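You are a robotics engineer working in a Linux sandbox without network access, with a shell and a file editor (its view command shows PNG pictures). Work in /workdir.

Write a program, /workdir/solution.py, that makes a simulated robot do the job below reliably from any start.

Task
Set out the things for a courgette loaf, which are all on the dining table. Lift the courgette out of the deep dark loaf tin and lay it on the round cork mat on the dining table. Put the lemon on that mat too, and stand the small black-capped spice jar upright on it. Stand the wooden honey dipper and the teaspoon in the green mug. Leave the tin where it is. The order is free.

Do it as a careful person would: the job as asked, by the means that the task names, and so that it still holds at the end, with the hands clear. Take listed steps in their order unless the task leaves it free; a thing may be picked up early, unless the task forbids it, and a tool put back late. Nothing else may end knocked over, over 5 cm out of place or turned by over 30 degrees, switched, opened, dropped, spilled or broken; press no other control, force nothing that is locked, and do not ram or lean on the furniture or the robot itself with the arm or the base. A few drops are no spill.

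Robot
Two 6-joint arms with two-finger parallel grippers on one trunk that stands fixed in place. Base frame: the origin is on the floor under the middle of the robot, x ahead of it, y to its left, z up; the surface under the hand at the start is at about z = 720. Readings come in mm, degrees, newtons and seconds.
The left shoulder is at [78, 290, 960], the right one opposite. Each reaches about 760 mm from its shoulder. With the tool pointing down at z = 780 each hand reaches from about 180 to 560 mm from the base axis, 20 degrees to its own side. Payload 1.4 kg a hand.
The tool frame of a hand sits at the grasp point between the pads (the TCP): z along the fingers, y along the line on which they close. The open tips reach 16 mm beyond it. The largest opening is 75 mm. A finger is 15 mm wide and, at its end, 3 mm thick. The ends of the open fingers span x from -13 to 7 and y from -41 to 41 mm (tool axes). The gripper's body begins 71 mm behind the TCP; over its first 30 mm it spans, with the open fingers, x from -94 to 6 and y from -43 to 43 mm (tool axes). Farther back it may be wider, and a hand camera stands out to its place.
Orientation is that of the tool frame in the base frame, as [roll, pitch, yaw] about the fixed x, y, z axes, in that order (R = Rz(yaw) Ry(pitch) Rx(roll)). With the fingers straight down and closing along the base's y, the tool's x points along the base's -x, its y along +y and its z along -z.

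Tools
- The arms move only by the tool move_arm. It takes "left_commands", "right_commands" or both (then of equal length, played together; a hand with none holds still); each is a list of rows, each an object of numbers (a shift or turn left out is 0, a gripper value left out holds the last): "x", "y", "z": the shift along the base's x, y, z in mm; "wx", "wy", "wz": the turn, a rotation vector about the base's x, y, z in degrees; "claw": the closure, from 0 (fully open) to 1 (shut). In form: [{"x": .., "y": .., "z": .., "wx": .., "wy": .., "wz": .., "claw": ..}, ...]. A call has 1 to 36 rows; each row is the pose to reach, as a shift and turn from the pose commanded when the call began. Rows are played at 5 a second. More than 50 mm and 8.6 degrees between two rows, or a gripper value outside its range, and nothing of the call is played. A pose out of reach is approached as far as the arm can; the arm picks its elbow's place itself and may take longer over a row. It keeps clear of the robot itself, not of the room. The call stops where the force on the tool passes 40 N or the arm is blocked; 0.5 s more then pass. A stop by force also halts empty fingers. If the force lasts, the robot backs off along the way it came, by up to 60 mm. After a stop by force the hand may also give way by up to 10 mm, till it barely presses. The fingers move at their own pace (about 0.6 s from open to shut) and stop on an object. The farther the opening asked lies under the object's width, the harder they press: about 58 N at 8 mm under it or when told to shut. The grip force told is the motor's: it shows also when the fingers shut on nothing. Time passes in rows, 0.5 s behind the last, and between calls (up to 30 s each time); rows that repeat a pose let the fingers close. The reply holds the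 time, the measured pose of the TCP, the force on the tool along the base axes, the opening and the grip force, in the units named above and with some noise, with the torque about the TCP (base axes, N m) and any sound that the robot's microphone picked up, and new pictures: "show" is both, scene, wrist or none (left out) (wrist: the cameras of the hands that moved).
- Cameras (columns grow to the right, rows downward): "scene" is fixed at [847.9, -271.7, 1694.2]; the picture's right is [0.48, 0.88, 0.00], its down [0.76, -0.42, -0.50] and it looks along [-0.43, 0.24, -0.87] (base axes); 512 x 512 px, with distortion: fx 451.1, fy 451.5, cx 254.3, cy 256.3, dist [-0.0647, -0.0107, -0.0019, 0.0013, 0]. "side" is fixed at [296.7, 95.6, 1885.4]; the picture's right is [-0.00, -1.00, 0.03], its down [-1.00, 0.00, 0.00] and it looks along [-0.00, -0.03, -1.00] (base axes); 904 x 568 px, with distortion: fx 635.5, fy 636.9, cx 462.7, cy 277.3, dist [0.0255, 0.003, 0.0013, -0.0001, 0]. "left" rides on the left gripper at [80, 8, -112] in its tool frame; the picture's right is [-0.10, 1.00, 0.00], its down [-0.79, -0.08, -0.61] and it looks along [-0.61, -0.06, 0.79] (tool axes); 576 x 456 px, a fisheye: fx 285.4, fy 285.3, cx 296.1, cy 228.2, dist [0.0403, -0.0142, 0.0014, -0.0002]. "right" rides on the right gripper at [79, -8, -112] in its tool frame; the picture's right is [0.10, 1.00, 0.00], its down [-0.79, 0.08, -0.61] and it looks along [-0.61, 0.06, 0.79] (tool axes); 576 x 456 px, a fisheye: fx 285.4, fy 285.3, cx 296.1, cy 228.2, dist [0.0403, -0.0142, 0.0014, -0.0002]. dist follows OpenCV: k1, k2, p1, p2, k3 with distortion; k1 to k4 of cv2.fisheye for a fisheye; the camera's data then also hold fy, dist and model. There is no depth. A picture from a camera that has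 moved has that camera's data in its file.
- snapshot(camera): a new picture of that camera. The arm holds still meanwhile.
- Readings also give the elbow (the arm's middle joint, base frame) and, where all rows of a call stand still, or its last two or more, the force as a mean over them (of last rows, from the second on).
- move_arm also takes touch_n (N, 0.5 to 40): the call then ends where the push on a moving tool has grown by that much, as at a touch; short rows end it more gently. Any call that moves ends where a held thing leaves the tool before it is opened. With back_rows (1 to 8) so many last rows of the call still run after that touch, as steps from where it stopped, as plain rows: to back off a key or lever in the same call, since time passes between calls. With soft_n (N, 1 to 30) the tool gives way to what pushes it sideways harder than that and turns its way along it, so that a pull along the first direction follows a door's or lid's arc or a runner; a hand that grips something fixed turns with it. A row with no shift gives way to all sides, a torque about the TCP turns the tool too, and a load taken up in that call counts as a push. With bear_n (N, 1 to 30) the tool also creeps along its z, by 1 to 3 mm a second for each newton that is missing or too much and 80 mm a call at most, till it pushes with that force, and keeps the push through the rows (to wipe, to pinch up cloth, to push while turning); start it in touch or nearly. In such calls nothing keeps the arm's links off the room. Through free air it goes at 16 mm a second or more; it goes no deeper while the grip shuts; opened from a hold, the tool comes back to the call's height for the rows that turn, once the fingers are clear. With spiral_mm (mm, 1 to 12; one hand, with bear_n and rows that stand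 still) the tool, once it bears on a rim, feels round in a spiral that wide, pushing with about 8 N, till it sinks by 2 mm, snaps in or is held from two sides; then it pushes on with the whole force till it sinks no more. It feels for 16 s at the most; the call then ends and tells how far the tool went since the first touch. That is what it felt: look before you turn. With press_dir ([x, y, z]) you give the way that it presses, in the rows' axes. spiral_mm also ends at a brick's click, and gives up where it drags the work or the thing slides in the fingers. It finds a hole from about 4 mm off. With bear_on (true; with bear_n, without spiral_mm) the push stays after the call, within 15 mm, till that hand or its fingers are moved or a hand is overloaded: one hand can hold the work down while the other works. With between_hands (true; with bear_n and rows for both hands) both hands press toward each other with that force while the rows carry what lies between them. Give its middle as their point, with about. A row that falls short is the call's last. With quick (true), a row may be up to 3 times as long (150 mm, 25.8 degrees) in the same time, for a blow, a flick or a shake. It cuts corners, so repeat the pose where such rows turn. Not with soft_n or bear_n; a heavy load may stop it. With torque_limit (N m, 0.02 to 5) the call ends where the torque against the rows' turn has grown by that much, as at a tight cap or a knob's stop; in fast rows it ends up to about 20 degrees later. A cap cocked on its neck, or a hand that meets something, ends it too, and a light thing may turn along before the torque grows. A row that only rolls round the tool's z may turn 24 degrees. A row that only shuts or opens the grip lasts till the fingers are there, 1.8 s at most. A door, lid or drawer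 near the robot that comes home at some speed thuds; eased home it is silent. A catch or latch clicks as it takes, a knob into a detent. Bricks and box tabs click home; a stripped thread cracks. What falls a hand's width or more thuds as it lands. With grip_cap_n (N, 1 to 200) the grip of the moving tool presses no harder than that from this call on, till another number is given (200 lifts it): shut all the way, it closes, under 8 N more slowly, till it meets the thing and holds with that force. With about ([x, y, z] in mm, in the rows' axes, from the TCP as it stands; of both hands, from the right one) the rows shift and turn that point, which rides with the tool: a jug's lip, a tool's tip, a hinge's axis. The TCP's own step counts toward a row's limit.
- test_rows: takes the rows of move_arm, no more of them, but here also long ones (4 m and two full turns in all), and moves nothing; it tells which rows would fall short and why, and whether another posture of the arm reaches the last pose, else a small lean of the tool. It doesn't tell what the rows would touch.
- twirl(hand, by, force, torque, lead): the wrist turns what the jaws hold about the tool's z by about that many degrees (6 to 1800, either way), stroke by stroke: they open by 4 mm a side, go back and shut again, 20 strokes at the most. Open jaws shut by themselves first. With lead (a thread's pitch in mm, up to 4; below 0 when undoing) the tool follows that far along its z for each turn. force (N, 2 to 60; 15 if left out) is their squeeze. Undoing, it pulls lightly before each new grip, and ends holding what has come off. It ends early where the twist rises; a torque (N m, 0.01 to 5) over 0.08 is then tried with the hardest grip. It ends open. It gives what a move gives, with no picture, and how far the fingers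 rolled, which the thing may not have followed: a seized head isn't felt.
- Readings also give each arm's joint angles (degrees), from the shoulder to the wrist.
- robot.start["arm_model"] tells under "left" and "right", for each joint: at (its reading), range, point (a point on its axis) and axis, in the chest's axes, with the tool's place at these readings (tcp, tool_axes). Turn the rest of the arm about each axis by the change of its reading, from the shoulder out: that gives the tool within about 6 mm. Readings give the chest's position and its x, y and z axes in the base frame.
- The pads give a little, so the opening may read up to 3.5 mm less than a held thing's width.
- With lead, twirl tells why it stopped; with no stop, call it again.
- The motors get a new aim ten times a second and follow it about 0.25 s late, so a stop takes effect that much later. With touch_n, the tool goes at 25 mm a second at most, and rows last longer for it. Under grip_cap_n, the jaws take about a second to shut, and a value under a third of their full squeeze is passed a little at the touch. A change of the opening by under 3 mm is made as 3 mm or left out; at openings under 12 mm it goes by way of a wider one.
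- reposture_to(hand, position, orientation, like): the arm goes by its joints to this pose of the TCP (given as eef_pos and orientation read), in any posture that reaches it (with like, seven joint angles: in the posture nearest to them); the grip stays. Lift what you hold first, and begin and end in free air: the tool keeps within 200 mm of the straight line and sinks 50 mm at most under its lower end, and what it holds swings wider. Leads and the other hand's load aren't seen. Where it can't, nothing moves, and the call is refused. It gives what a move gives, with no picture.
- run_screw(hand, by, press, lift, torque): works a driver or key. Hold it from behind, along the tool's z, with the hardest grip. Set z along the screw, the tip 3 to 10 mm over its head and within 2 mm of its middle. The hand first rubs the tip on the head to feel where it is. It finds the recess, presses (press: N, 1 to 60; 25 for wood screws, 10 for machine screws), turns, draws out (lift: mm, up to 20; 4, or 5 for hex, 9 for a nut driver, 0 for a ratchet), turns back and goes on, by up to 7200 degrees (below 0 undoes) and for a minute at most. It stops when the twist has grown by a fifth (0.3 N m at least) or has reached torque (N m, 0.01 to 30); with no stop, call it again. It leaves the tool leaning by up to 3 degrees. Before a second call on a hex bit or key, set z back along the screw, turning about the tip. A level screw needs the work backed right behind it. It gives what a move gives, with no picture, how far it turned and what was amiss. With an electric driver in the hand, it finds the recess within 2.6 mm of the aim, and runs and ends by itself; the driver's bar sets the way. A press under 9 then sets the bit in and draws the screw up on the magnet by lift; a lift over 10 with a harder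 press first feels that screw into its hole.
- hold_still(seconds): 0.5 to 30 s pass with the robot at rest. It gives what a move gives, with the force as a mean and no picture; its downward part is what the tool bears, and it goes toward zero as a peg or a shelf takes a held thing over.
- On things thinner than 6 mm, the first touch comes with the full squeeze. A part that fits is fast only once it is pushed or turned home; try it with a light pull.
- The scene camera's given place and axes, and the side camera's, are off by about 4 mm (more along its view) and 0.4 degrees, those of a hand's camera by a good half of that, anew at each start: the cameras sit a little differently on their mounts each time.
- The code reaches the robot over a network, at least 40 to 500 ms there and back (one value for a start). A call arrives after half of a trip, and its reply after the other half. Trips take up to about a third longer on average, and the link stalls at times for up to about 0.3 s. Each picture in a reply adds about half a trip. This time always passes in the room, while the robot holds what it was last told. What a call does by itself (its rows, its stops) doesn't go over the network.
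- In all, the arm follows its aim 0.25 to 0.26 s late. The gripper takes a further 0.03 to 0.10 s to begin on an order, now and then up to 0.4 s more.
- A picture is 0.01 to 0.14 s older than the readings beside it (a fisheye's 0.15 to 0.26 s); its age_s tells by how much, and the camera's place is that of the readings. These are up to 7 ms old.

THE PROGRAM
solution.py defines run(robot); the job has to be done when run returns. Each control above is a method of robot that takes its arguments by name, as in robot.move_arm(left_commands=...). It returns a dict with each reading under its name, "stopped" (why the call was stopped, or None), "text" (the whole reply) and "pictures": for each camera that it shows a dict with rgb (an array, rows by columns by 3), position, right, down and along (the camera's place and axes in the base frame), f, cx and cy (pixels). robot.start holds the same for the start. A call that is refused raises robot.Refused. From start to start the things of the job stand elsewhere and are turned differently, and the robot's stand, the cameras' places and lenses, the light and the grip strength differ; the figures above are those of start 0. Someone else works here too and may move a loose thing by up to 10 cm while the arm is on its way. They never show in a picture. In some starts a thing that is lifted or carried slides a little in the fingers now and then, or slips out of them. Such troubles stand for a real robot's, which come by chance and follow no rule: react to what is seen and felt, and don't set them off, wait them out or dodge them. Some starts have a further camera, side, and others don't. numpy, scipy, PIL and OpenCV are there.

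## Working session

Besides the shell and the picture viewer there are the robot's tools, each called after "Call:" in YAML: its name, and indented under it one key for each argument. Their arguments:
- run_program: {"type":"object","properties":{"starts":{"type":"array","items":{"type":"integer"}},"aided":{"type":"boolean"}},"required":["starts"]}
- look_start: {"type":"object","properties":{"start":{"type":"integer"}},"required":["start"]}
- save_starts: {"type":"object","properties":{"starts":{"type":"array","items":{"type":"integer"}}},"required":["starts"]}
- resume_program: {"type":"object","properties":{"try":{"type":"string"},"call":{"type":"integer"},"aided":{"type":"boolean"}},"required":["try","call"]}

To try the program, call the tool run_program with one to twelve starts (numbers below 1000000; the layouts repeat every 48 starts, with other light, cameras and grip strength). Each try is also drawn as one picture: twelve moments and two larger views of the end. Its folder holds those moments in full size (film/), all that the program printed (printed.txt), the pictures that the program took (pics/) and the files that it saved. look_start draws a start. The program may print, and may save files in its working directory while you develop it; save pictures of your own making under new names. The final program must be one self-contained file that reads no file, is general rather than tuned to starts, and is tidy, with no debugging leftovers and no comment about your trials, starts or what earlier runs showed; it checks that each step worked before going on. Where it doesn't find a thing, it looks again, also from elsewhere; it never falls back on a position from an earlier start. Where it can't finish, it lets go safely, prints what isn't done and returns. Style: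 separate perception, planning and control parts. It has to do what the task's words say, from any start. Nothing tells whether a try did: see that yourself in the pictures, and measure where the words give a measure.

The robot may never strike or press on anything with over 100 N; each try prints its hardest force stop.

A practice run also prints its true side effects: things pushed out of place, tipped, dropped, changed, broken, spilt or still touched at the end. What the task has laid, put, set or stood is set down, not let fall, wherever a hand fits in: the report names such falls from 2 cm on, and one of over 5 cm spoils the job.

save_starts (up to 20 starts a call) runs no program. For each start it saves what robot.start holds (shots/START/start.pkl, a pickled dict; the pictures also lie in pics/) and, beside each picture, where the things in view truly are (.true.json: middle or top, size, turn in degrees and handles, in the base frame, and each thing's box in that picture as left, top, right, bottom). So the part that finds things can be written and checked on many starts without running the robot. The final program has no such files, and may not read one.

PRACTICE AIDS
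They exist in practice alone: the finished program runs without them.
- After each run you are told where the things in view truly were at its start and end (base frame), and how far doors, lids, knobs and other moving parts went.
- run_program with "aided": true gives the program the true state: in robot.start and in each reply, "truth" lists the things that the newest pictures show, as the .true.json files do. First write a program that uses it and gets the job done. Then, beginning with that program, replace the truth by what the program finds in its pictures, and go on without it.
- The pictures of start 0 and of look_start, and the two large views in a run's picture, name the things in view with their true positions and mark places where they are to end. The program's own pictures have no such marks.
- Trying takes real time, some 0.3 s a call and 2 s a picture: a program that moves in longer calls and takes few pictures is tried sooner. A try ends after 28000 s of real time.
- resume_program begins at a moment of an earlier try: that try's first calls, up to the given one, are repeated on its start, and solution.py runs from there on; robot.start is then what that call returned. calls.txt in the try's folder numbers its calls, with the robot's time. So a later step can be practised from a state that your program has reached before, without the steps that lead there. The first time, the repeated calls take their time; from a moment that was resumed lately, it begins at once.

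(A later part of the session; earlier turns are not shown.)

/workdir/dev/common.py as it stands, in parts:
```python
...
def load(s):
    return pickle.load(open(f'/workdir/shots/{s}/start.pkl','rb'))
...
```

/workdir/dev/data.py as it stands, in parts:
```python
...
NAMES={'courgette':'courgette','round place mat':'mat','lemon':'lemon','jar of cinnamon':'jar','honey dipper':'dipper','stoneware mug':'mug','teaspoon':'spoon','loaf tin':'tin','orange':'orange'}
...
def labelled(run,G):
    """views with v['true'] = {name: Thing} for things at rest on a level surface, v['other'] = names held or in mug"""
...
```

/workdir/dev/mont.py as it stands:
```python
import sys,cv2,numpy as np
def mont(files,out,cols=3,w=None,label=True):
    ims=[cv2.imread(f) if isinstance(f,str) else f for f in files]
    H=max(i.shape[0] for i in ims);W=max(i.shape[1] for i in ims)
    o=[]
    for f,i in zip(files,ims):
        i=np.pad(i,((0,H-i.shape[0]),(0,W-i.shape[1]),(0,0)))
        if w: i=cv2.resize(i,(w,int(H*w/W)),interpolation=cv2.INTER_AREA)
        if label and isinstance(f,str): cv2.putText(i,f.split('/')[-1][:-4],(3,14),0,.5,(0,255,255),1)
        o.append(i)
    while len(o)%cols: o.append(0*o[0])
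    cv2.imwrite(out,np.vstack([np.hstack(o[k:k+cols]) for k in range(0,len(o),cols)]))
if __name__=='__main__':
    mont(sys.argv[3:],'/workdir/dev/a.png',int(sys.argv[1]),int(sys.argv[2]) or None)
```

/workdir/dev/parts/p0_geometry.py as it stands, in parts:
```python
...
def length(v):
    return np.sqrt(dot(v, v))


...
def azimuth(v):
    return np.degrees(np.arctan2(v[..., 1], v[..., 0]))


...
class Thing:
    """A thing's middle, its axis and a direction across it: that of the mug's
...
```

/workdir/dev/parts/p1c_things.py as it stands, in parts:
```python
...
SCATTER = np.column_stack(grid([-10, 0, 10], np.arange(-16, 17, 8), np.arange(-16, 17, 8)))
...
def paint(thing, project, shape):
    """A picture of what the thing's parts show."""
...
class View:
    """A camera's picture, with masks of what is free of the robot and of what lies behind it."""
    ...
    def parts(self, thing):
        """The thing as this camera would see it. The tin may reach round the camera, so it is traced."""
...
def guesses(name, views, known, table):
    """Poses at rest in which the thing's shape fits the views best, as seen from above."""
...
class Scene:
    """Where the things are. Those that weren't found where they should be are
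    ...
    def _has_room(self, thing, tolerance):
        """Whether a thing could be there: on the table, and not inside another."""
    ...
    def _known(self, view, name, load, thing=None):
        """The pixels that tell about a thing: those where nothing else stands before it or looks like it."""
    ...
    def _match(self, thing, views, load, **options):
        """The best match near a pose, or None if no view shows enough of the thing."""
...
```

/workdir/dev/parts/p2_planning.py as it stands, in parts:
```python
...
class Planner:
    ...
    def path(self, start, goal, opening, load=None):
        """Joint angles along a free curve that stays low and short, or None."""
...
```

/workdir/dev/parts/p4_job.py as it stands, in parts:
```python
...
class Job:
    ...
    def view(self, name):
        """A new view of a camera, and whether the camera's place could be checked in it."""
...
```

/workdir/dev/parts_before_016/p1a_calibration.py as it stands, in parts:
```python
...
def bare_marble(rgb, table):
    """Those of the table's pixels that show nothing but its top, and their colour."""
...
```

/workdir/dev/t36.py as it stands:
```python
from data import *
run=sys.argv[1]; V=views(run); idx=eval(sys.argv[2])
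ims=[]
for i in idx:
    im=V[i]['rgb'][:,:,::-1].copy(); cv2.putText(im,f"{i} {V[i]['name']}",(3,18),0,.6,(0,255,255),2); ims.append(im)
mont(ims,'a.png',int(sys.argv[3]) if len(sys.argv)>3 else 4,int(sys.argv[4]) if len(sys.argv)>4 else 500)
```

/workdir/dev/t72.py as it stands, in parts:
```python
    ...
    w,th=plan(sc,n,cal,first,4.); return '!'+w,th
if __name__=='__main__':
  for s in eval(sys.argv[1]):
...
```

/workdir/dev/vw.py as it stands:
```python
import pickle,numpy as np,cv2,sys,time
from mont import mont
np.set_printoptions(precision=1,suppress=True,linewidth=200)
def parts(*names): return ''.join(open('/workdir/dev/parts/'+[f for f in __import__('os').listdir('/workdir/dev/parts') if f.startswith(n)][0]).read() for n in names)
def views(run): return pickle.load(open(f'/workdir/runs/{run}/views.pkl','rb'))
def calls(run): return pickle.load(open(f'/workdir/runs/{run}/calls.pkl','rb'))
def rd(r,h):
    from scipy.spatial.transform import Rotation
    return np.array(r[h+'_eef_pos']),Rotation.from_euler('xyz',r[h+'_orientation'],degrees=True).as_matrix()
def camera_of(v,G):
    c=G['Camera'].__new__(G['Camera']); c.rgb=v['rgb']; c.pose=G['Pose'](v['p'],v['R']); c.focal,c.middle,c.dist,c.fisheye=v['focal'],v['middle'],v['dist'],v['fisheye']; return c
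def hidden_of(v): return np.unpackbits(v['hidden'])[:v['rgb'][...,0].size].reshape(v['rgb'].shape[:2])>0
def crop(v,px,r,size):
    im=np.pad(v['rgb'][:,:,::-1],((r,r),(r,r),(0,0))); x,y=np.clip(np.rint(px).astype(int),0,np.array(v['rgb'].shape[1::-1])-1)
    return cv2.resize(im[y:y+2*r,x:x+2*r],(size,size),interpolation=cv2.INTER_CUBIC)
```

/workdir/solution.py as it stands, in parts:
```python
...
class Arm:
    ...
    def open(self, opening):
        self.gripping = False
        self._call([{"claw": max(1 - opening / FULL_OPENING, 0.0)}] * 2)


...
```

View /workdir/dev/a.png

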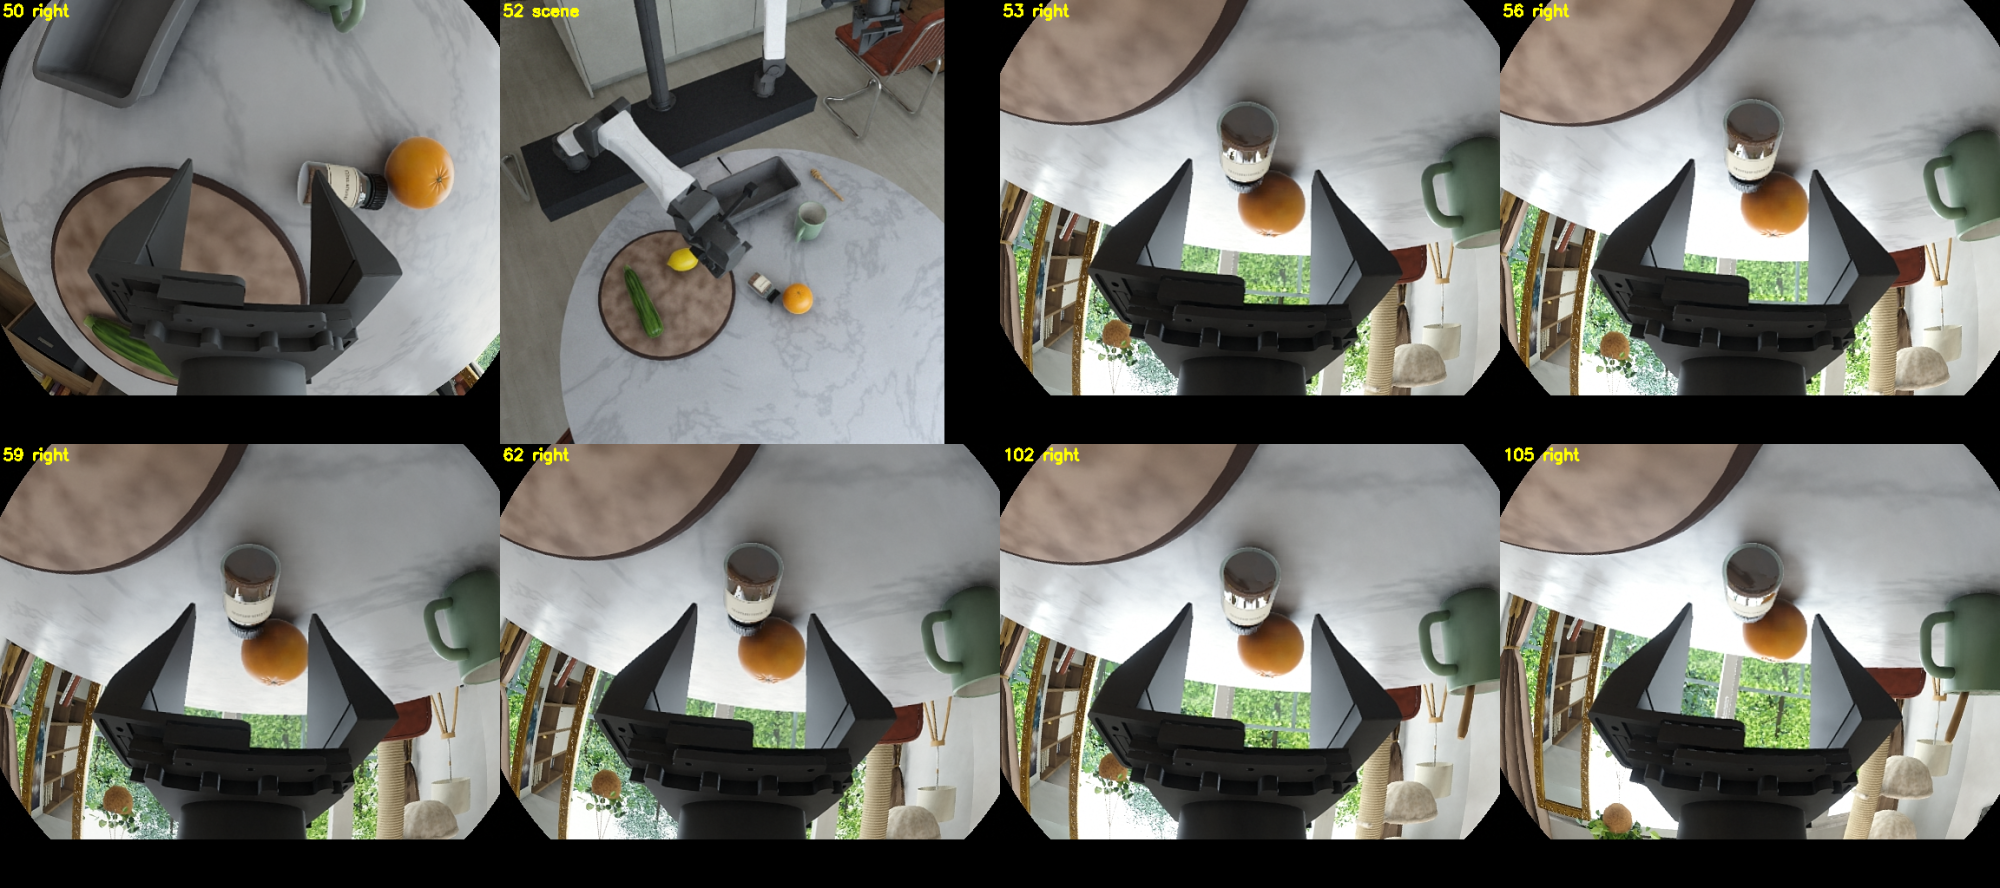

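```bash
cd /workdir/dev; cat t64.py; python3 t64.py 016_start0 right 124 131; sed -n 120,134p ../runs/016_start0/calls.txt; grep -c . ../runs/016_start0/calls.txt
```

```text
# print calls in a range: last row, measured shift, forces, joints
from vw import *
exec(parts('p0'))
st,C=calls(sys.argv[1]); side=sys.argv[2]; prev=st
for i,(k,a,r) in enumerate(C,1):
    if int(sys.argv[3])<=i<=int(sys.argv[4]) and k=='move_arm' and side+'_commands' in a:
        rows=a[side+'_commands']; l=rows[-1]; p0,R0=rd(prev,side); p1,R1=rd(r,side)
        print(i,len(rows),'row',np.array([l.get(x,0) for x in ('x','y','z','wx','wy','wz')]),'moved',p1-p0,rotation_vector(R1@R0.T),'at',p1,'F',np.array(r[side+'_contact_force']),'q',np.array(r[side+'_joint angles'])[[0,1,3,4,5,6]],'w',r[side+'_gripper_width'],r[side+'_finger_force'],{x:y for x,y in a.items() if 'commands' not in x})
    prev=r if k=="move_arm" else prev
124 1 row [ 1.7  2.7 10.8  1.4 -0.9  0.5] moved [0.1 0.7 0.6] [ 0.1 -0.  -0.1] at [ 409.7 -145.6  770.4] F [ 2.2 -0.1 -2.4] q [  7.4  33.7 126.7   0.9  65.7  82.3] w 58.1 8.2 {}
125 2 row [0 0 0 0 0 0] moved [-0.4  0.4  0.5] [ 0.3 -0.1  0.3] at [ 409.3 -145.2  770.9] F [ 1.   1.  -0.7] q [  7.3  33.7 126.6   0.9  65.4  82. ] w 75.0 0.1 {}
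126 10 row [-15.4 -29.9  60.    0.3  -0.2  -0. ] moved [-13.  -30.   60.5] [ 0.5 -0.1 -0.4] at [ 396.3 -175.2  831.4] F [ 3.   0.9 -1.5] q [  2.1  20.5 128.3  14.4  63.5  77.1] w 75.0 0.1 {}
129 9 row [ 89.6 157.3  -5.1  -5.   21.7   3.9] moved [ 90.4 160.    6.2] [-4.1 20.1  4.4] at [486.7 -15.2 837.6] F [-3.7 -1.5  1.6] q [21.6 57.4 59.5 60.1 65.9 93.2] w 75.0 0.1 {}
131 11 row [ 11.4 -26.   77.7   0.7  -2.   -0.2] moved [  7.8 -26.1  61.3] [-0.2 -0.1 -0.5] at [494.5 -41.3 898.9] F [ 3.4  1.4 -1. ] q [18.5 54.5 50.8 72.9 66.  90.3] w 75.0 0.0 {}
120 274.4 s move_arm
121 275.9 s move_arm
122 277.3 s move_arm
123 279.1 s move_arm
124 280.0 s move_arm
125 281.4 s move_arm
126 284.1 s move_arm
127 284.3 s snapshot
128 285.0 s snapshot
129 289.7 s move_arm
130 289.9 s snapshot
131 295.4 s move_arm
132 297.0 s move_arm
133 297.2 s snapshot
134 298.0 s snapshot
414
```

```bash
cd /workdir/dev; python3 t36.py 016_start0 "[0,3,5,6,29,30,100,101]" 4 500; cp a.png b.png;  python3 t36.py 016_start48 "[0,3,5,6,12,18,30,31]" 4 500
```

```text
(no output)
```

View /workdir/dev/b.png

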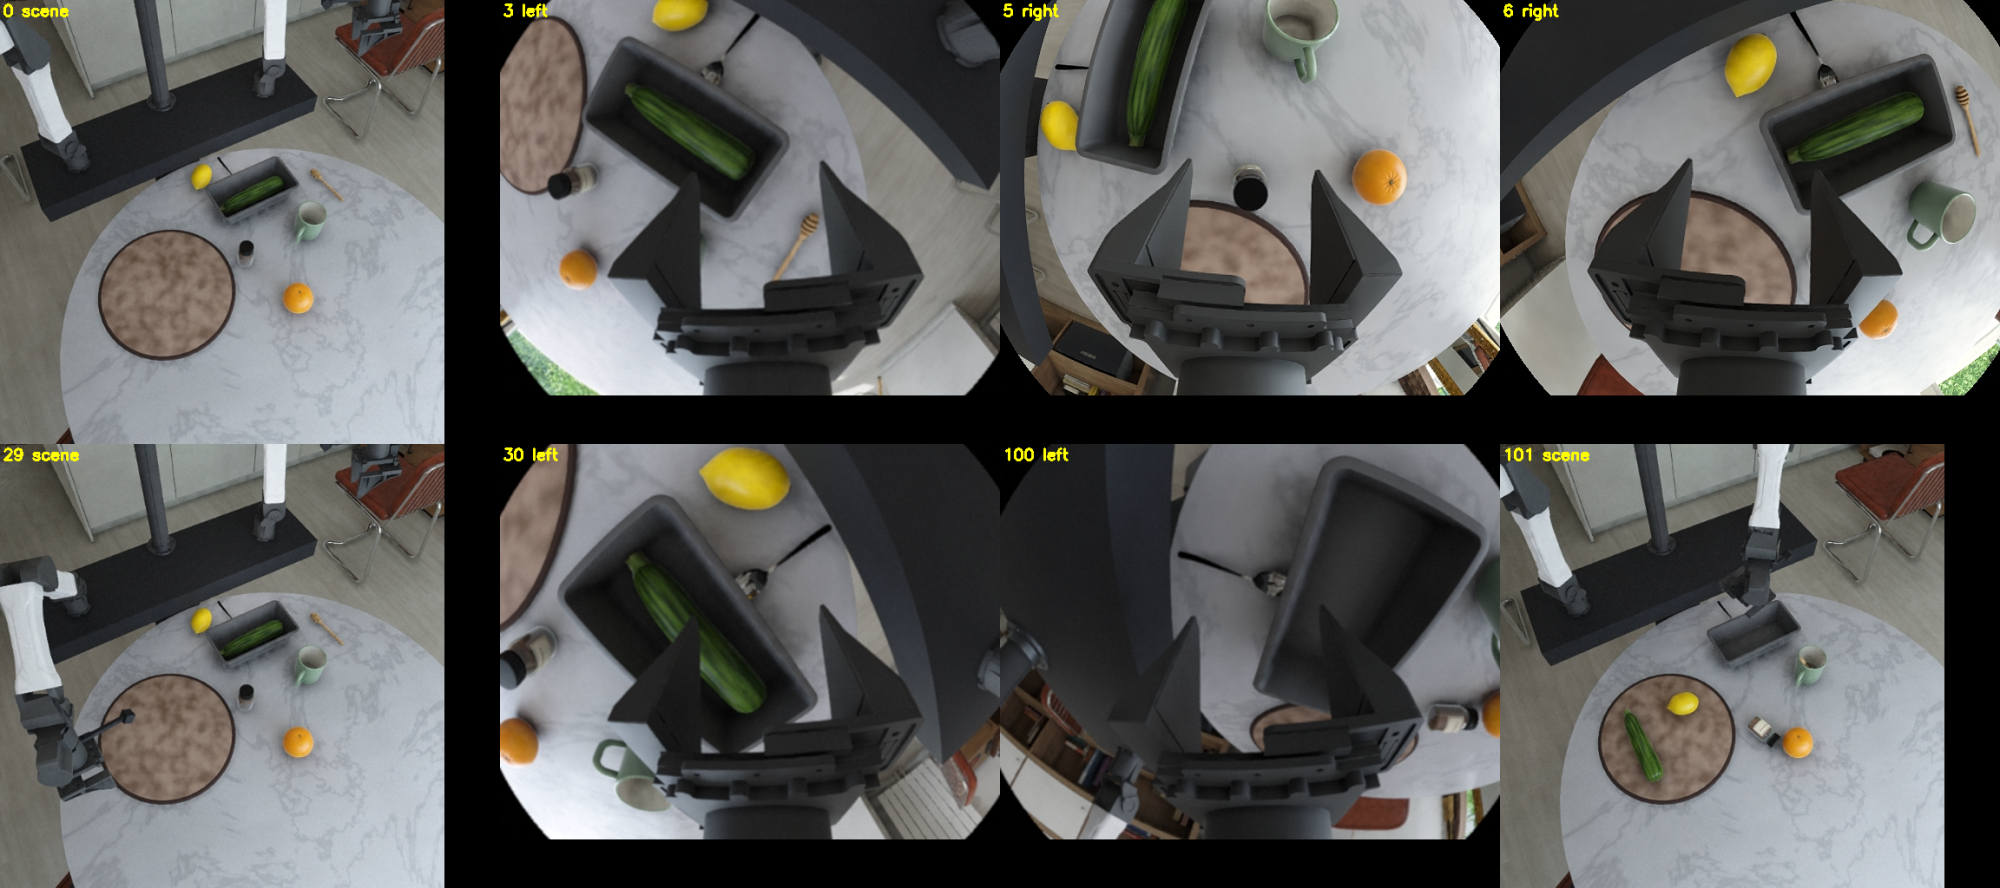

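```bash
cd /workdir/dev; python3 - <<'E'
from vw import *
st,C=calls('016_start0')
k,a,r=C[128]
rows=a['right_commands']
for x in rows: print({k:round(v,1) for k,v in x.items()})
import json
hi=[dict(x,z=x['z']+min(50,18*(i+1))) for i,x in enumerate(rows)]
open('/workdir/solution.py','w').write(f'''
def run(robot):
    def show():
        r=robot.snapshot(camera="right")
        print([(t["name"],t["centre"],t["tilt"]) for t in r["truth"] if "jar" in t["name"]], r["right_eef_pos"])
    show()
    robot.move_arm(right_commands={hi!r})
    show()
    for i in range(5):
        robot.move_arm(right_commands=[dict(z=-5),dict(z=-10)])
        show()
''')
E
```

```text
{'x': 6.5, 'y': 3.7, 'z': -0.2, 'wx': 0.1, 'wy': 1.0, 'wz': -0.5, 'claw': 0.0}
{'x': 26.4, 'y': 17.4, 'z': 5.0, 'wx': -0.0, 'wy': 3.4, 'wz': 0.0, 'claw': 0.0}
{'x': 49.4, 'y': 38.2, 'z': 11.5, 'wx': -0.3, 'wy': 6.5, 'wz': 0.7, 'claw': 0.0}
{'x': 68.0, 'y': 61.1, 'z': 17.0, 'wx': -0.7, 'wy': 9.6, 'wz': 1.4, 'claw': 0.0}
{'x': 81.9, 'y': 85.7, 'z': 20.8, 'wx': -1.4, 'wy': 12.7, 'wz': 2.1, 'claw': 0.0}
{'x': 90.7, 'y': 111.4, 'z': 22.3, 'wx': -2.4, 'wy': 15.8, 'wz': 2.8, 'claw': 0.0}
{'x': 94.1, 'y': 138.5, 'z': 19.0, 'wx': -3.7, 'wy': 18.9, 'wz': 3.4, 'claw': 0.0}
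{'x': 93.4, 'y': 158.0, 'z': 3.6, 'wx': -4.7, 'wy': 20.9, 'wz': 3.9, 'claw': 0.0}
{'x': 89.6, 'y': 157.3, 'z': -5.1, 'wx': -5.0, 'wy': 21.7, 'wz': 3.9, 'claw': 0.0}
```

Call:
resume_program:
  try: "016_start0"
  call: 128
  aided: true

```text
start 0: the program crashed; ended at 286 s after 1 calls; force stops 0; side effects: none; picture: runs/017_start0/film.png
truly, at the start (base frame, mm): courgette middle [320.0, 110.0, 747.0], turned -90.0 degrees; round place mat middle [460.0, -230.0, 723.0], turned -90.0 degrees; lemon middle [192.0, 9.0, 748.0], turned 132.0 degrees; jar of cinnamon middle [483.0, -5.0, 762.0], turned -145.0 degrees; honey dipper middle [389.0, 338.0, 732.0], turned -171.0 degrees; stoneware mug middle [491.0, 182.0, 764.0], turned -64.0 degrees; teaspoon middle [200.0, 100.0, 727.0], turned 0.0 degrees; loaf tin middle [320.0, 110.0, 755.0], turned -90.0 degrees; orange middle [650.0, 50.0, 755.0], turned -90.0 degrees
truly, at the end (base frame, mm): courgette middle [460.0, -301.0, 749.0], turned 180.0 degrees; round place mat middle [460.0, -230.0, 723.0], turned -90.0 degrees; lemon middle [416.0, -159.0, 754.0], turned 82.0 degrees; jar of cinnamon middle [483.0, -5.0, 762.0], turned -145.0 degrees; honey dipper middle [389.0, 338.0, 732.0], turned -171.0 degrees; stoneware mug middle [491.0, 182.0, 764.0], turned -64.0 degrees; teaspoon middle [200.0, 100.0, 727.0], turned 0.0 degrees; loaf tin middle [322.0, 114.0, 755.0], turned -90.0 degrees; orange middle [650.0, 50.0, 755.0], turned -90.0 degrees
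Traceback (most recent call last):
  File "solution.py", line 6, in run
    show()
    ~~~~^^
  File "solution.py", line 5, in show
    print([(t["name"],t["centre"],t["tilt"]) for t in r["truth"] if "jar" in t["name"]], r["right_eef_pos"])
                                                                                         ~^^^^^^^^^^^^^^^^^
KeyError: 'right_eef_pos'
```

```bash
cd /workdir; sed -i 's/, r\["right_eef_pos"\])/)/' solution.py; cat solution.py | cut -c1-200
```

```text
def run(robot):
    def show():
        r=robot.snapshot(camera="right")
        print([(t["name"],t["centre"],t["tilt"]) for t in r["truth"] if "jar" in t["name"]])
    show()
    robot.move_arm(right_commands=[{'x': 6.541486769290998, 'y': 3.7109029385280223, 'z': 17.824807191524542, 'wx': 0.0525370039095335, 'wy': 1.0093923300271397, 'wz': -0.4633012289248144, 'claw': 0.0
    show()
    for i in range(5):
        robot.move_arm(right_commands=[dict(z=-5),dict(z=-10)])
        show()
```

Call:
resume_program:
  try: "016_start0"
  call: 128
  aided: true

```text
start 0: the program ran to its end; ended at 296 s after 13 calls; force stops 0; side effects: cinnamon jar tipped; picture: runs/018_start0/film.png
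truly, at the start (base frame, mm): courgette middle [320.0, 110.0, 747.0], turned -90.0 degrees; round place mat middle [460.0, -230.0, 723.0], turned -90.0 degrees; lemon middle [192.0, 9.0, 748.0], turned 132.0 degrees; jar of cinnamon middle [483.0, -5.0, 762.0], turned -145.0 degrees; honey dipper middle [389.0, 338.0, 732.0], turned -171.0 degrees; stoneware mug middle [491.0, 182.0, 764.0], turned -64.0 degrees; teaspoon middle [200.0, 100.0, 727.0], turned 0.0 degrees; loaf tin middle [320.0, 110.0, 755.0], turned -90.0 degrees; orange middle [650.0, 50.0, 755.0], turned -90.0 degrees
truly, at the end (base frame, mm): courgette middle [460.0, -301.0, 749.0], turned 180.0 degrees; round place mat middle [460.0, -230.0, 723.0], turned -90.0 degrees; lemon middle [416.0, -159.0, 754.0], turned 82.0 degrees; jar of cinnamon middle [581.0, -6.0, 742.0], turned -74.0 degrees; honey dipper middle [389.0, 338.0, 732.0], turned -171.0 degrees; stoneware mug middle [491.0, 182.0, 764.0], turned -64.0 degrees; teaspoon middle [200.0, 100.0, 727.0], turned 0.0 degrees; orange middle [651.0, 49.0, 755.0], turned -91.0 degrees; loaf tin middle [322.0, 114.0, 755.0], turned -90.0 degrees
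[('jar of cinnamon', [483.0, -5.0, 762.0], 0)]
[('jar of cinnamon', [483.0, -5.0, 762.0], 0)]
[('jar of cinnamon', [552.0, 7.0, 766.0], 32)]
[('jar of cinnamon', [581.0, -6.0, 742.0], 90)]
[('jar of cinnamon', [581.0, -6.0, 742.0], 90)]
[('jar of cinnamon', [581.0, -6.0, 742.0], 90)]
[('jar of cinnamon', [581.0, -6.0, 742.0], 90)]
```

```bash
cd /workdir/dev; cat > t74.py <<'E'
# spoon search at layout 0
from data import *
exec(parts('p0','p1a','p1b','p1c_th'))
cv2.setNumThreads(1)
class Cal:
    v=None
    def part(s,k): return s.v[k]
    def edge_room(s,xy): return s.v['table'][2]-length(xy-s.v['table'][:2])
def rebuild(V,idx,after):
    cal=Cal(); cal.v=V[after]; sc=Scene(cal); vs=[]
    for i in idx:
        v=V[i]; view=View(v['name'],v['cam'],v['hid'],cal); view.white=bare_marble(v['rgb'],view.marble)[1]; vs.append(view)
    sc.things={k:Thing(**t) for k,t in V[after]['things'].items()}; sc.doubted=set(V[after]['doubted'])
    return sc,vs
if __name__=='__main__':
  ims=[]
  for run,sets in (('016_start0',[(range(7),7),([12,13],14),([18,19],20),([30,31],32),([100,101],100)]),('016_start48',[(range(7),7),([12,13],14),([18,19],20),([30,31],32)])):
    V=labelled(run,globals())
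    for idx,after in sets:
        sc,vs=rebuild(V,idx,after); true=V[0]['true']['spoon']
        known=[sc._known(view,'spoon',None) for view in vs]
        gs=guesses('spoon',vs,known,sc.calibration.part('table'))
        near=[g for g in gs if length(g.centre-true.centre)<40]
        m=sc._match(true,vs,None,starts=SCATTER)
        print(run,list(idx),'guesses',len(gs),[(g.centre[:2]-true.centre[:2],round(float(azimuth(g.axis)))) for g in near],*(() if m is None else ('q %.2f'%m.quality,m.shares*100,m.thing.centre-true.centre,'room',sc._has_room(m.thing,8))))
        if m:
            s=m.sights[0]; im=s.camera.rgb[:,:,::-1].copy(); im[~s.known,0]=200; p=paint(m.thing,s.camera.project,im.shape)
            im=cv2.resize(im,(420,420),interpolation=cv2.INTER_NEAREST); cs,_=cv2.findContours(cv2.resize((p>0).astype(np.uint8),(420,420),interpolation=cv2.INTER_NEAREST),0,1); cv2.drawContours(im,cs,-1,(0,255,255),1); ims.append(im)
  mont(ims,'a.png',5,400)
E
python3 t74.py
```

```text
016_start0 [0, 1, 2, 3, 4, 5, 6] guesses 12 [(array([-0.8, -3. ]), 0), (array([-5.8, -0.5]), 180), (array([  9.2, -35.5]), 45)] q 1.52 [70.6 51.3 27.  28.1] [-0.2 -2.1  0. ] room False
016_start0 [12, 13] guesses 5 [(array([ 6.8, -3.6]), 0), (array([-33.2,  -3.6]), 180), (array([-3.2,  1.4]), -165)]
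016_start0 [18, 19] guesses 8 [(array([-13.2,  -3.7]), 0), (array([-10.7,  -1.2]), 180)] q 2.36 [27.8] [ 2.2 -2.2  0. ] room False
016_start0 [30, 31] guesses 11 [(array([-0.7, -4.2]), 0), (array([-15.7,  -4.2]), 180), (array([  9.3, -36.7]), 45), (array([19.3, 33.3]), -60)] q 1.56 [72.4 28.5] [-1.1 -4.   0. ] room False
016_start0 [100, 101] guesses 10 [(array([-3.3, -4.2]), 0), (array([-15.8,  -4.2]), 180)] q 1.45 [76.8 28.5] [-1.9 -4.3  0. ] room False
016_start48 [0, 1, 2, 3, 4, 5, 6] guesses 12 [(array([ 0.1, -1.7]), 0), (array([ 10.1, -34.2]), 45), (array([-4.9, -1.7]), 180)] q 1.12 [73.8 40.5 27.7] [-0.7 -1.4  0. ] room False
016_start48 [12, 13] guesses 6 [(array([10.1, -2. ]), 0), (array([-39.9,  -2. ]), 180), (array([-4.9,  0.5]), -165), (array([37.6, 13. ]), 15)]
016_start48 [18, 19] guesses 12 [(array([-19.9,   5.6]), 15), (array([-9.9,  5.6]), 180), (array([ 2.6, 28.1]), 30), (array([-9.9, 35.6]), -135)]
016_start48 [30, 31] guesses 8 [(array([ 0.2, -2.5]), 0), (array([ 10.2, -35. ]), 45), (array([-2.3, -2.5]), 180)] q 1.44 [81.1] [ 0.3 -2.4  0. ] room False
```

View /workdir/dev/a.png

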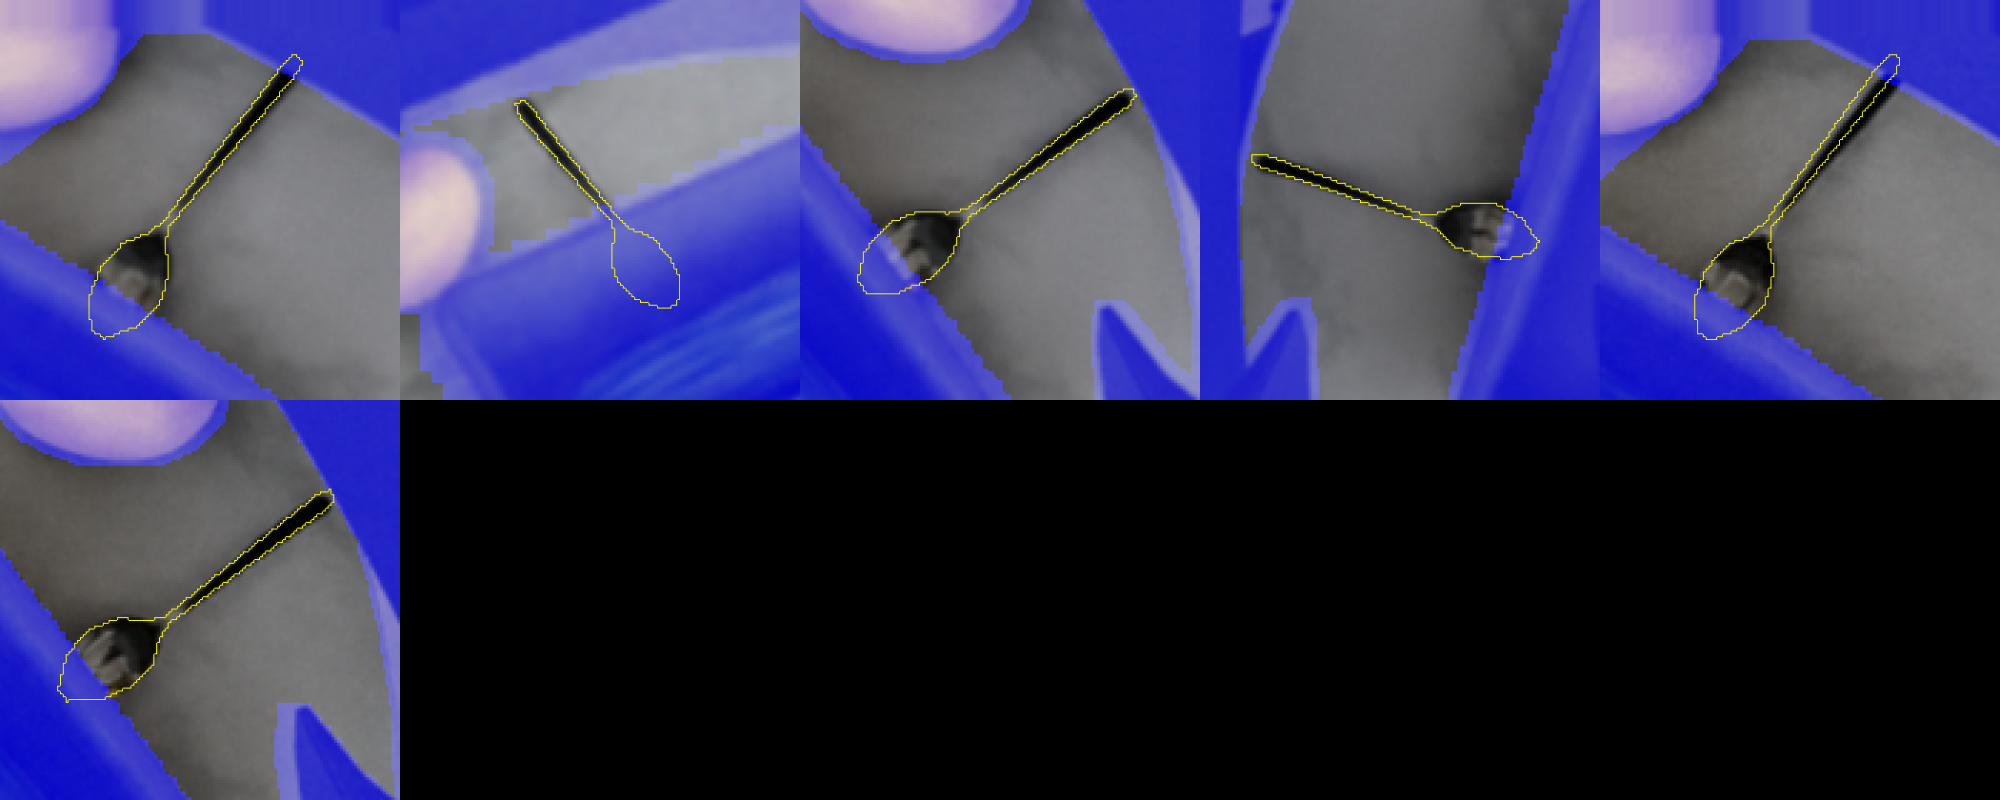

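```bash
cd /workdir; cut -c1-200 runs/016_start26/log.txt | grep -v '  miss' | grep -v '  look' | head -150
```

```text
c4 v0   visit left [540. 260. 720.]
c6 v1   visit left [400.  60. 720.]
c8 v2   visit left [270. 200. 720.]
c11 v3   visit right [ 500. -160.  720.]
c13 v4   visit right [470.  60. 720.]
c15 v5   visit right [270. -20. 720.]
c16 v6 courgette right grasps 346 spots 760 cost 4.1 hold [-0.5 -0.1  2.6] axis [ 95.6  -0.  -29.4] open 61.0
c23 v8   no registration
c24 v9   gripped 42.1 9.6
c28 v11   load courgette [ 4.7 -0.   2.7] [ 95.6  -0.  -29.4] width 42.1 z 819.2 866.2 | off [-2.8  1.1 -0.3] yaw -90.0 -90.2 tilt 1 0.2 [820.0, 867.0]
c28 v11   place 760 [ 460.  -249.1  749.5] [-100.    0.    0.]
c31 v13   load courgette [ 4.7 -0.   2.7] [ 95.6  -0.  -29.4] width 42.1 z 770.0 817.0 | off [-0.1  0.8  1. ] yaw -180.0 -179.9 tilt 1 0.4 [769.0, 817.0]
c38 v13   landed None [-0.4  1.3  0.9] [5.0, 1.0, -2.6]
c42 v15 lemon right grasps 500 spots 1054 cost 10.7 hold [-21.9  -3.2   5.8] axis [-65.   0.  76.] open 72.6
c51 v18   gripped 54.2 8.7
c52 v18   says stopped in row 14 (right hand): the held thing left the tool; the commanded pose is now the measured one
c52 v18 SETBACK a move was stopped: stopped in row 14 (right hand): the held thing left the tool; the commanded pose is now the measured one
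c52 v18 SETBACK it slipped from the fingers
c55 v18   visit right [230.5 -12.  748.8]
c57 v20 lemon right grasps 453 spots 1058 cost 0.8 hold [ 6.1 -0.2  0.7] axis [98.5 -0.  17.3] open 75.0
c65 v23   gripped 55.2 7.5
c68 v25   load lemon [-6.8  0.  -3.2] [98.5 -0.  17.3] width 55.2 z 765.9 823.5 | off [ 3.5 -0.9  1.6] yaw -51.0 123.6 tilt 25 0.1 [749.0, 838.0]
c68 v25   place 1058 [ 387.8 -128.9  754.8] [  0. 100.   0.]
c71 v27   load lemon [-6.8  0.  -3.2] [98.5 -0.  17.3] width 55.2 z 768.5 826.1 | off [ 2.4 -1.5  1.1] yaw -84.0 90.3 tilt 25 -0.6 [752.0, 841.0]
c78 v27   landed None [-1.1  0.5 -0.7] [-1.6, -0.3, -0.1]
c82 v29 jar right grasps 500 spots 840 cost 0.4 hold [-7.  -2.9 -4. ] axis [-50.2  -0.  -86.5] open 75.0
c91 v32   gripped 43.4 16.5
c92 v32   says stopped in row 8 (right hand): the held thing left the tool; the commanded pose is now the measured one
c92 v32 SETBACK a move was stopped: stopped in row 8 (right hand): the held thing left the tool; the commanded pose is now the measured one
c92 v32 SETBACK it slipped from the fingers
c96 v32   visit left [510.8  78.4 762.5]
c99 v34 jar right grasps 201 spots 840 cost 0.4 hold [-8.5  1.3  4.3] axis [-54.8  -0.  -83.7] open 73.7
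c107 v37   gripped 43.4 16.4
c111 v39   load jar [-9.7 -0.  -7.6] [-54.8  -0.  -83.7] width 43.4 z 767.1 852.5 | off [-1.9  1.5 -0.2] yaw -26.0 42.0 tilt 0 89.4 [768.0, 853.0]
c111 v39   place 840 [ 507.9 -104.9  768.5] [  0.   0. 100.]
c112 v39   says stopped in row 9 (right hand): the held thing left the tool; the commanded pose is now the measured one
c112 v39 SETBACK a move was stopped: stopped in row 9 (right hand): the held thing left the tool; the commanded pose is now the measured one
c115 v39   visit right [ 509.5 -100.7  768.5]
c119 v41 spoon left grasps 0 spots 6912 cost inf
c119 v41 spoon right grasps 0 spots 6912 cost inf
c119 v41 spoon left grasps 0 spots 2410 cost inf
c119 v41 spoon right grasps 0 spots 661 cost inf
c119 v41 spoon left drag 2.8 [31.3  0.5  8.9] [-100.    -0.     0.2] [  -0. -250.    0.]
c123 v42   no registration
c125 v43   no registration
c130 v44   visit right [223.8 -43.3 726.7]
c133 v46 spoon left grasps 500 spots 6912 cost inf
c133 v46 spoon right grasps 333 spots 6912 cost 10.0 hold [-29.7   0.9  10. ] axis [ 95.5   0.  -29.6] open 20.0
c143 v49   gripped 7.6 9.7
c144 v49   says stopped in row 6 (right hand): the held thing left the tool; the commanded pose is now the measured one
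c144 v49 SETBACK a move was stopped: stopped in row 6 (right hand): the held thing left the tool; the commanded pose is now the measured one
c144 v49 SETBACK it slipped from the fingers
c147 v49   visit right [219.5 -15.1 726.7]
c150 v51 spoon left grasps 500 spots 6912 cost 11.6 hold [-30.8   3.   13.4] axis [-98.6  -0.   16.5] open 39.6
c156 v53   no registration
c158 v54   gripped 2.5 9.7
c159 v54   gripped 2.0 31.3
c163 v56   load spoon [-25.3  -0.   16. ] [-98.6  -0.   16.5] width 2.0 z 765.7 787.2 | off [ 0.1  1.7 -4.7] yaw -91.0 -102.3 tilt 79 0.6 [755.0, 797.0]
c163 v56   place 6912 [457.2 322.4 801.9] [ -0.  -37.5 -92.7]
c166 v58   load spoon [-25.3  -0.   16. ] [-98.6  -0.   16.5] width 2.0 z 832.1 962.9 | off [ 1.9  2.4 -5.8] yaw -72.0 -91.6 tilt 100 -67.0 [834.0, 970.0]
c166 v58   in hand unchanged head moved [0. 0. 0.] err [ 1.9  2.4 -5.8] -> [ 1.9  2.4 -5.8]
c170 v60   load spoon [-25.3  -0.   16. ] [-98.6  -0.   16.5] width 2.0 z 791.3 922.9 | off [ 0.9  3.1 -4.4] yaw -71.0 -90.4 tilt 101 -68.0 [792.0, 928.0]
c172 v60   stood [-0.8  0.5  1.9] [1.9, -1.2, 0.5]
c175 v60   visit left [468.1 325.8 784.8]
c177 v62   in mug spoon None
c178 v62   visit left [468.1 325.8 784.8]
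c180 v64   in mug spoon [ 13.7 -52.9 -83.7] [ 8.  -0.2 -2.6]
c180 v64 dipper left grasps 473 spots 6912 cost 9.9 hold [-34.3   2.4  11.9] axis [-87.9  -0.   47.7] open 34.0
c188 v67   gripped 7.3 28.7
c191 v69   load dipper [-23.1  -0.   26. ] [-87.9  -0.   47.7] width 7.3 z 761.5 786.0 | off [-0.7 -2.7  1.5] yaw -45.0 -48.5 tilt 90 4.2 [754.0, 786.0]
c191 v69   place 6912 [478.9 321.9 801.9] [ -0.  -37.5 -92.7]
c194 v71   load dipper [-23.1  -0.   26. ] [-87.9  -0.   47.7] width 7.3 z 835.1 966.6 | off [-1.9 -2.9  2. ] yaw -78.0 -89.1 tilt 100 -68.2 [828.0, 969.0]
c194 v71   in hand unchanged head moved [0. 0. 0.] err [-1.9 -2.9  2. ] -> [-1.9 -2.9  2. ]
c199 v73   load dipper [-23.1  -0.   26. ] [-87.9  -0.   47.7] width 7.3 z 790.1 921.7 | off [-2.3 -4.7  3. ] yaw -80.0 -91.0 tilt 99 -68.3 [781.0, 923.0]
c201 v73   stood [ 3.1  8.8 27.3] [4.6, -2.6, -0.5]
c204 v73   visit left [467.2 325.2 784.8]
c206 v75   in mug dipper None
c207 v75   visit left [467.2 325.2 784.8]
c209 v77   in mug dipper [ -8.1 -54.1 -83.7] [ 1.5  9.1 20.4]
```

View /workdir/runs/016_start26/film.png

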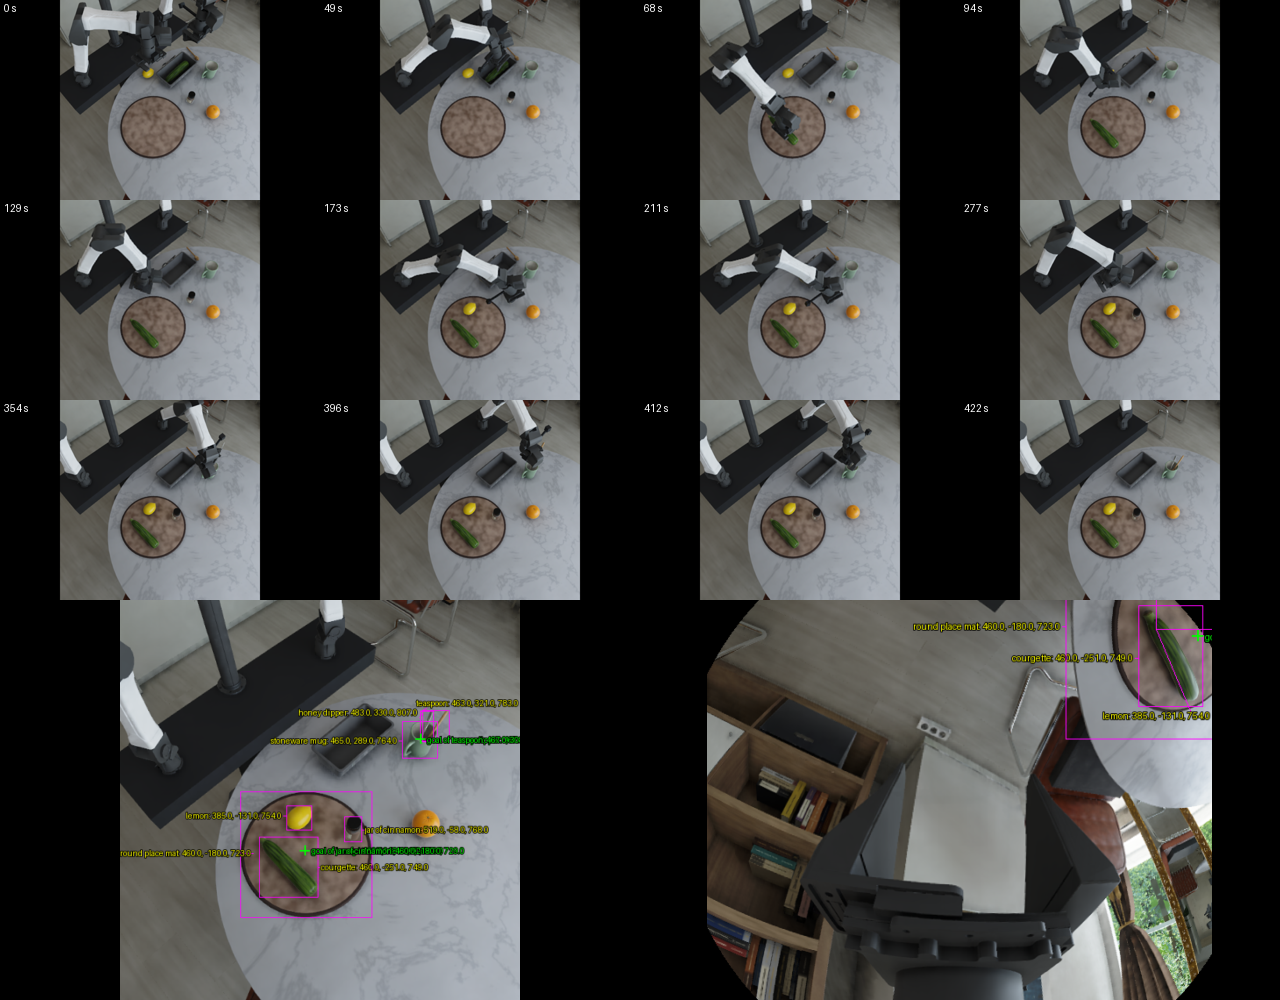

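```bash
cd /workdir/dev; cat > t75.py <<'E'
from data import *
import re
for d in sorted(glob.glob('/workdir/runs/'+sys.argv[1]+'_*')):
    if not os.path.exists(d+'/calls.pkl'): continue
    st,C=pickle.load(open(d+'/calls.pkl','rb')); last={}
    for k,a,r in C:
        if k=='snapshot':
            for t in r.get('truth') or []: last[NAMES[t['name']]]=t
    stood=[l.split('stood')[1].split(']')[0]+']' for l in open(d+'/log.txt') if 'stood' in l]
    print(os.path.basename(d),*[(n,last[n]['foot_top_z'],last[n]['tilt']) for n in ('spoon','dipper') if n in last],*stood)
E
python3 t75.py '01[3-6]'
```

```text
013_start12 ('spoon', [719.0, 854.0], 66) ('dipper', [720.0, 851.0], 87)  [-1.  -3.2  0.1]  [ 0.9 -1.1 -0.2]
013_start16 ('spoon', [720.0, 857.0], 94) ('dipper', [719.0, 853.0], 96)  [-1.3 -0.3  0.4]  [-0.5 -0.   0.5]
013_start17 ('spoon', [721.0, 853.0], 62) ('dipper', [718.0, 857.0], 69)  [ 0.4 -0.4  0.3]  [ 1.3 -1.8 -0.3]
013_start19 ('spoon', [721.0, 845.0], 56) ('dipper', [718.0, 855.0], 65)  [-0.3  1.3  0.5]  [-0.4  2.7  0.4]
013_start6 ('spoon', [719.0, 848.0], 114) ('dipper', [723.0, 865.0], 78)  [-0.3 -2.2  0.8]  [-3.3 -1.4 -2.9]
014_start14 ('spoon', [724.0, 839.0], 131) ('dipper', [719.0, 856.0], 63)  [-0.3  2.9  2.1]  [ 4.7 -1.5  1.5]
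014_start16 ('spoon', [721.0, 856.0], 66) ('dipper', [720.0, 849.0], 92)  [2.2 1.7 2.9]  [ 6.7  1.1 14.9]
014_start18 ('spoon', [721.0, 846.0], 57) ('dipper', [721.0, 862.0], 71)  [-0.7 -1.1 -2.6]  [-2.5 -0.7 -3.2]
014_start28 ('spoon', [722.0, 855.0], 65) ('dipper', [720.0, 848.0], 92)  [-4.7  2.9 -6.7]  [ 3.3  4.7 21.4]
014_start3 ('spoon', [721.0, 857.0], 67) ('dipper', [718.0, 852.0], 107)  [ 3.1  7.3 -1.4]  [ 4.   0.5 13.6]
014_start30 ('spoon', [720.0, 855.0], 65) ('dipper', [720.0, 856.0], 63)  [ 1.  -0.   3.4]  [1.5 0.6 0.4]
015_start23 ('spoon', [724.0, 839.0], 131) ('dipper', [718.0, 858.0], 70)  [-1.9 -1.4  5.6]  [-3.1 -2.1 -2.1]
015_start24 ('spoon', [724.0, 859.0], 113) ('dipper', [723.0, 867.0], 83)  [5.2 8.8 2.5]  [ 0.6 -4.2 19.7]
015_start25 ('spoon', [722.0, 857.0], 114) ('dipper', [718.0, 855.0], 74)  [2.5 4.1 2.8]  [2.6 1.6 7.5]
015_start26 ('spoon', [720.0, 734.0], 0) ('dipper', [719.0, 858.0], 101)  [-4.   1.3 -2. ]
015_start27 ('spoon', [719.0, 854.0], 100) ('dipper', [718.0, 855.0], 63)  [-4.2  5.5 -1. ]  [-0.3  9.3 -5.2]
015_start29 ('spoon', [718.0, 852.0], 65) ('dipper', [719.0, 859.0], 105)  [-6.9 -2.  -5.6]  [ 6.1  5.3 31.6]
015_start31 ('spoon', [722.0, 855.0], 118) ('dipper', [718.0, 852.0], 105)  [-2.   3.6  1.9]  [ 4.4 -6.   1.8]
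015_start7 ('spoon', [720.0, 853.0], 113) ('dipper', [719.0, 857.0], 65)  [ 6.1 -1.2 -0.3]  [-0.6  5.5 -0.4]
016_start0 ('spoon', [722.0, 858.0], 69) ('dipper', [718.0, 849.0], 101)  [-3.3  0.8  0.3]  [-3.1 -3.7 -1. ]
016_start25 ('spoon', [720.0, 848.0], 58) ('dipper', [720.0, 860.0], 69)  [4.8 5.7 0.2]  [-1.   2.  -1.6]
016_start26 ('spoon', [721.0, 846.0], 57) ('dipper', [743.0, 871.0], 97)  [-0.8  0.5  1.9]  [ 3.1  8.8 27.3]
016_start48 ('spoon', [720.0, 734.0], 0) ('dipper', [719.0, 857.0], 64)  [-0.5 -2.7 -0.9]
016_start54 ('spoon', [719.0, 847.0], 58) ('dipper', [722.0, 865.0], 76)  [3.1 5.4 1.7]  [-1.   0.2 -1.5]
```

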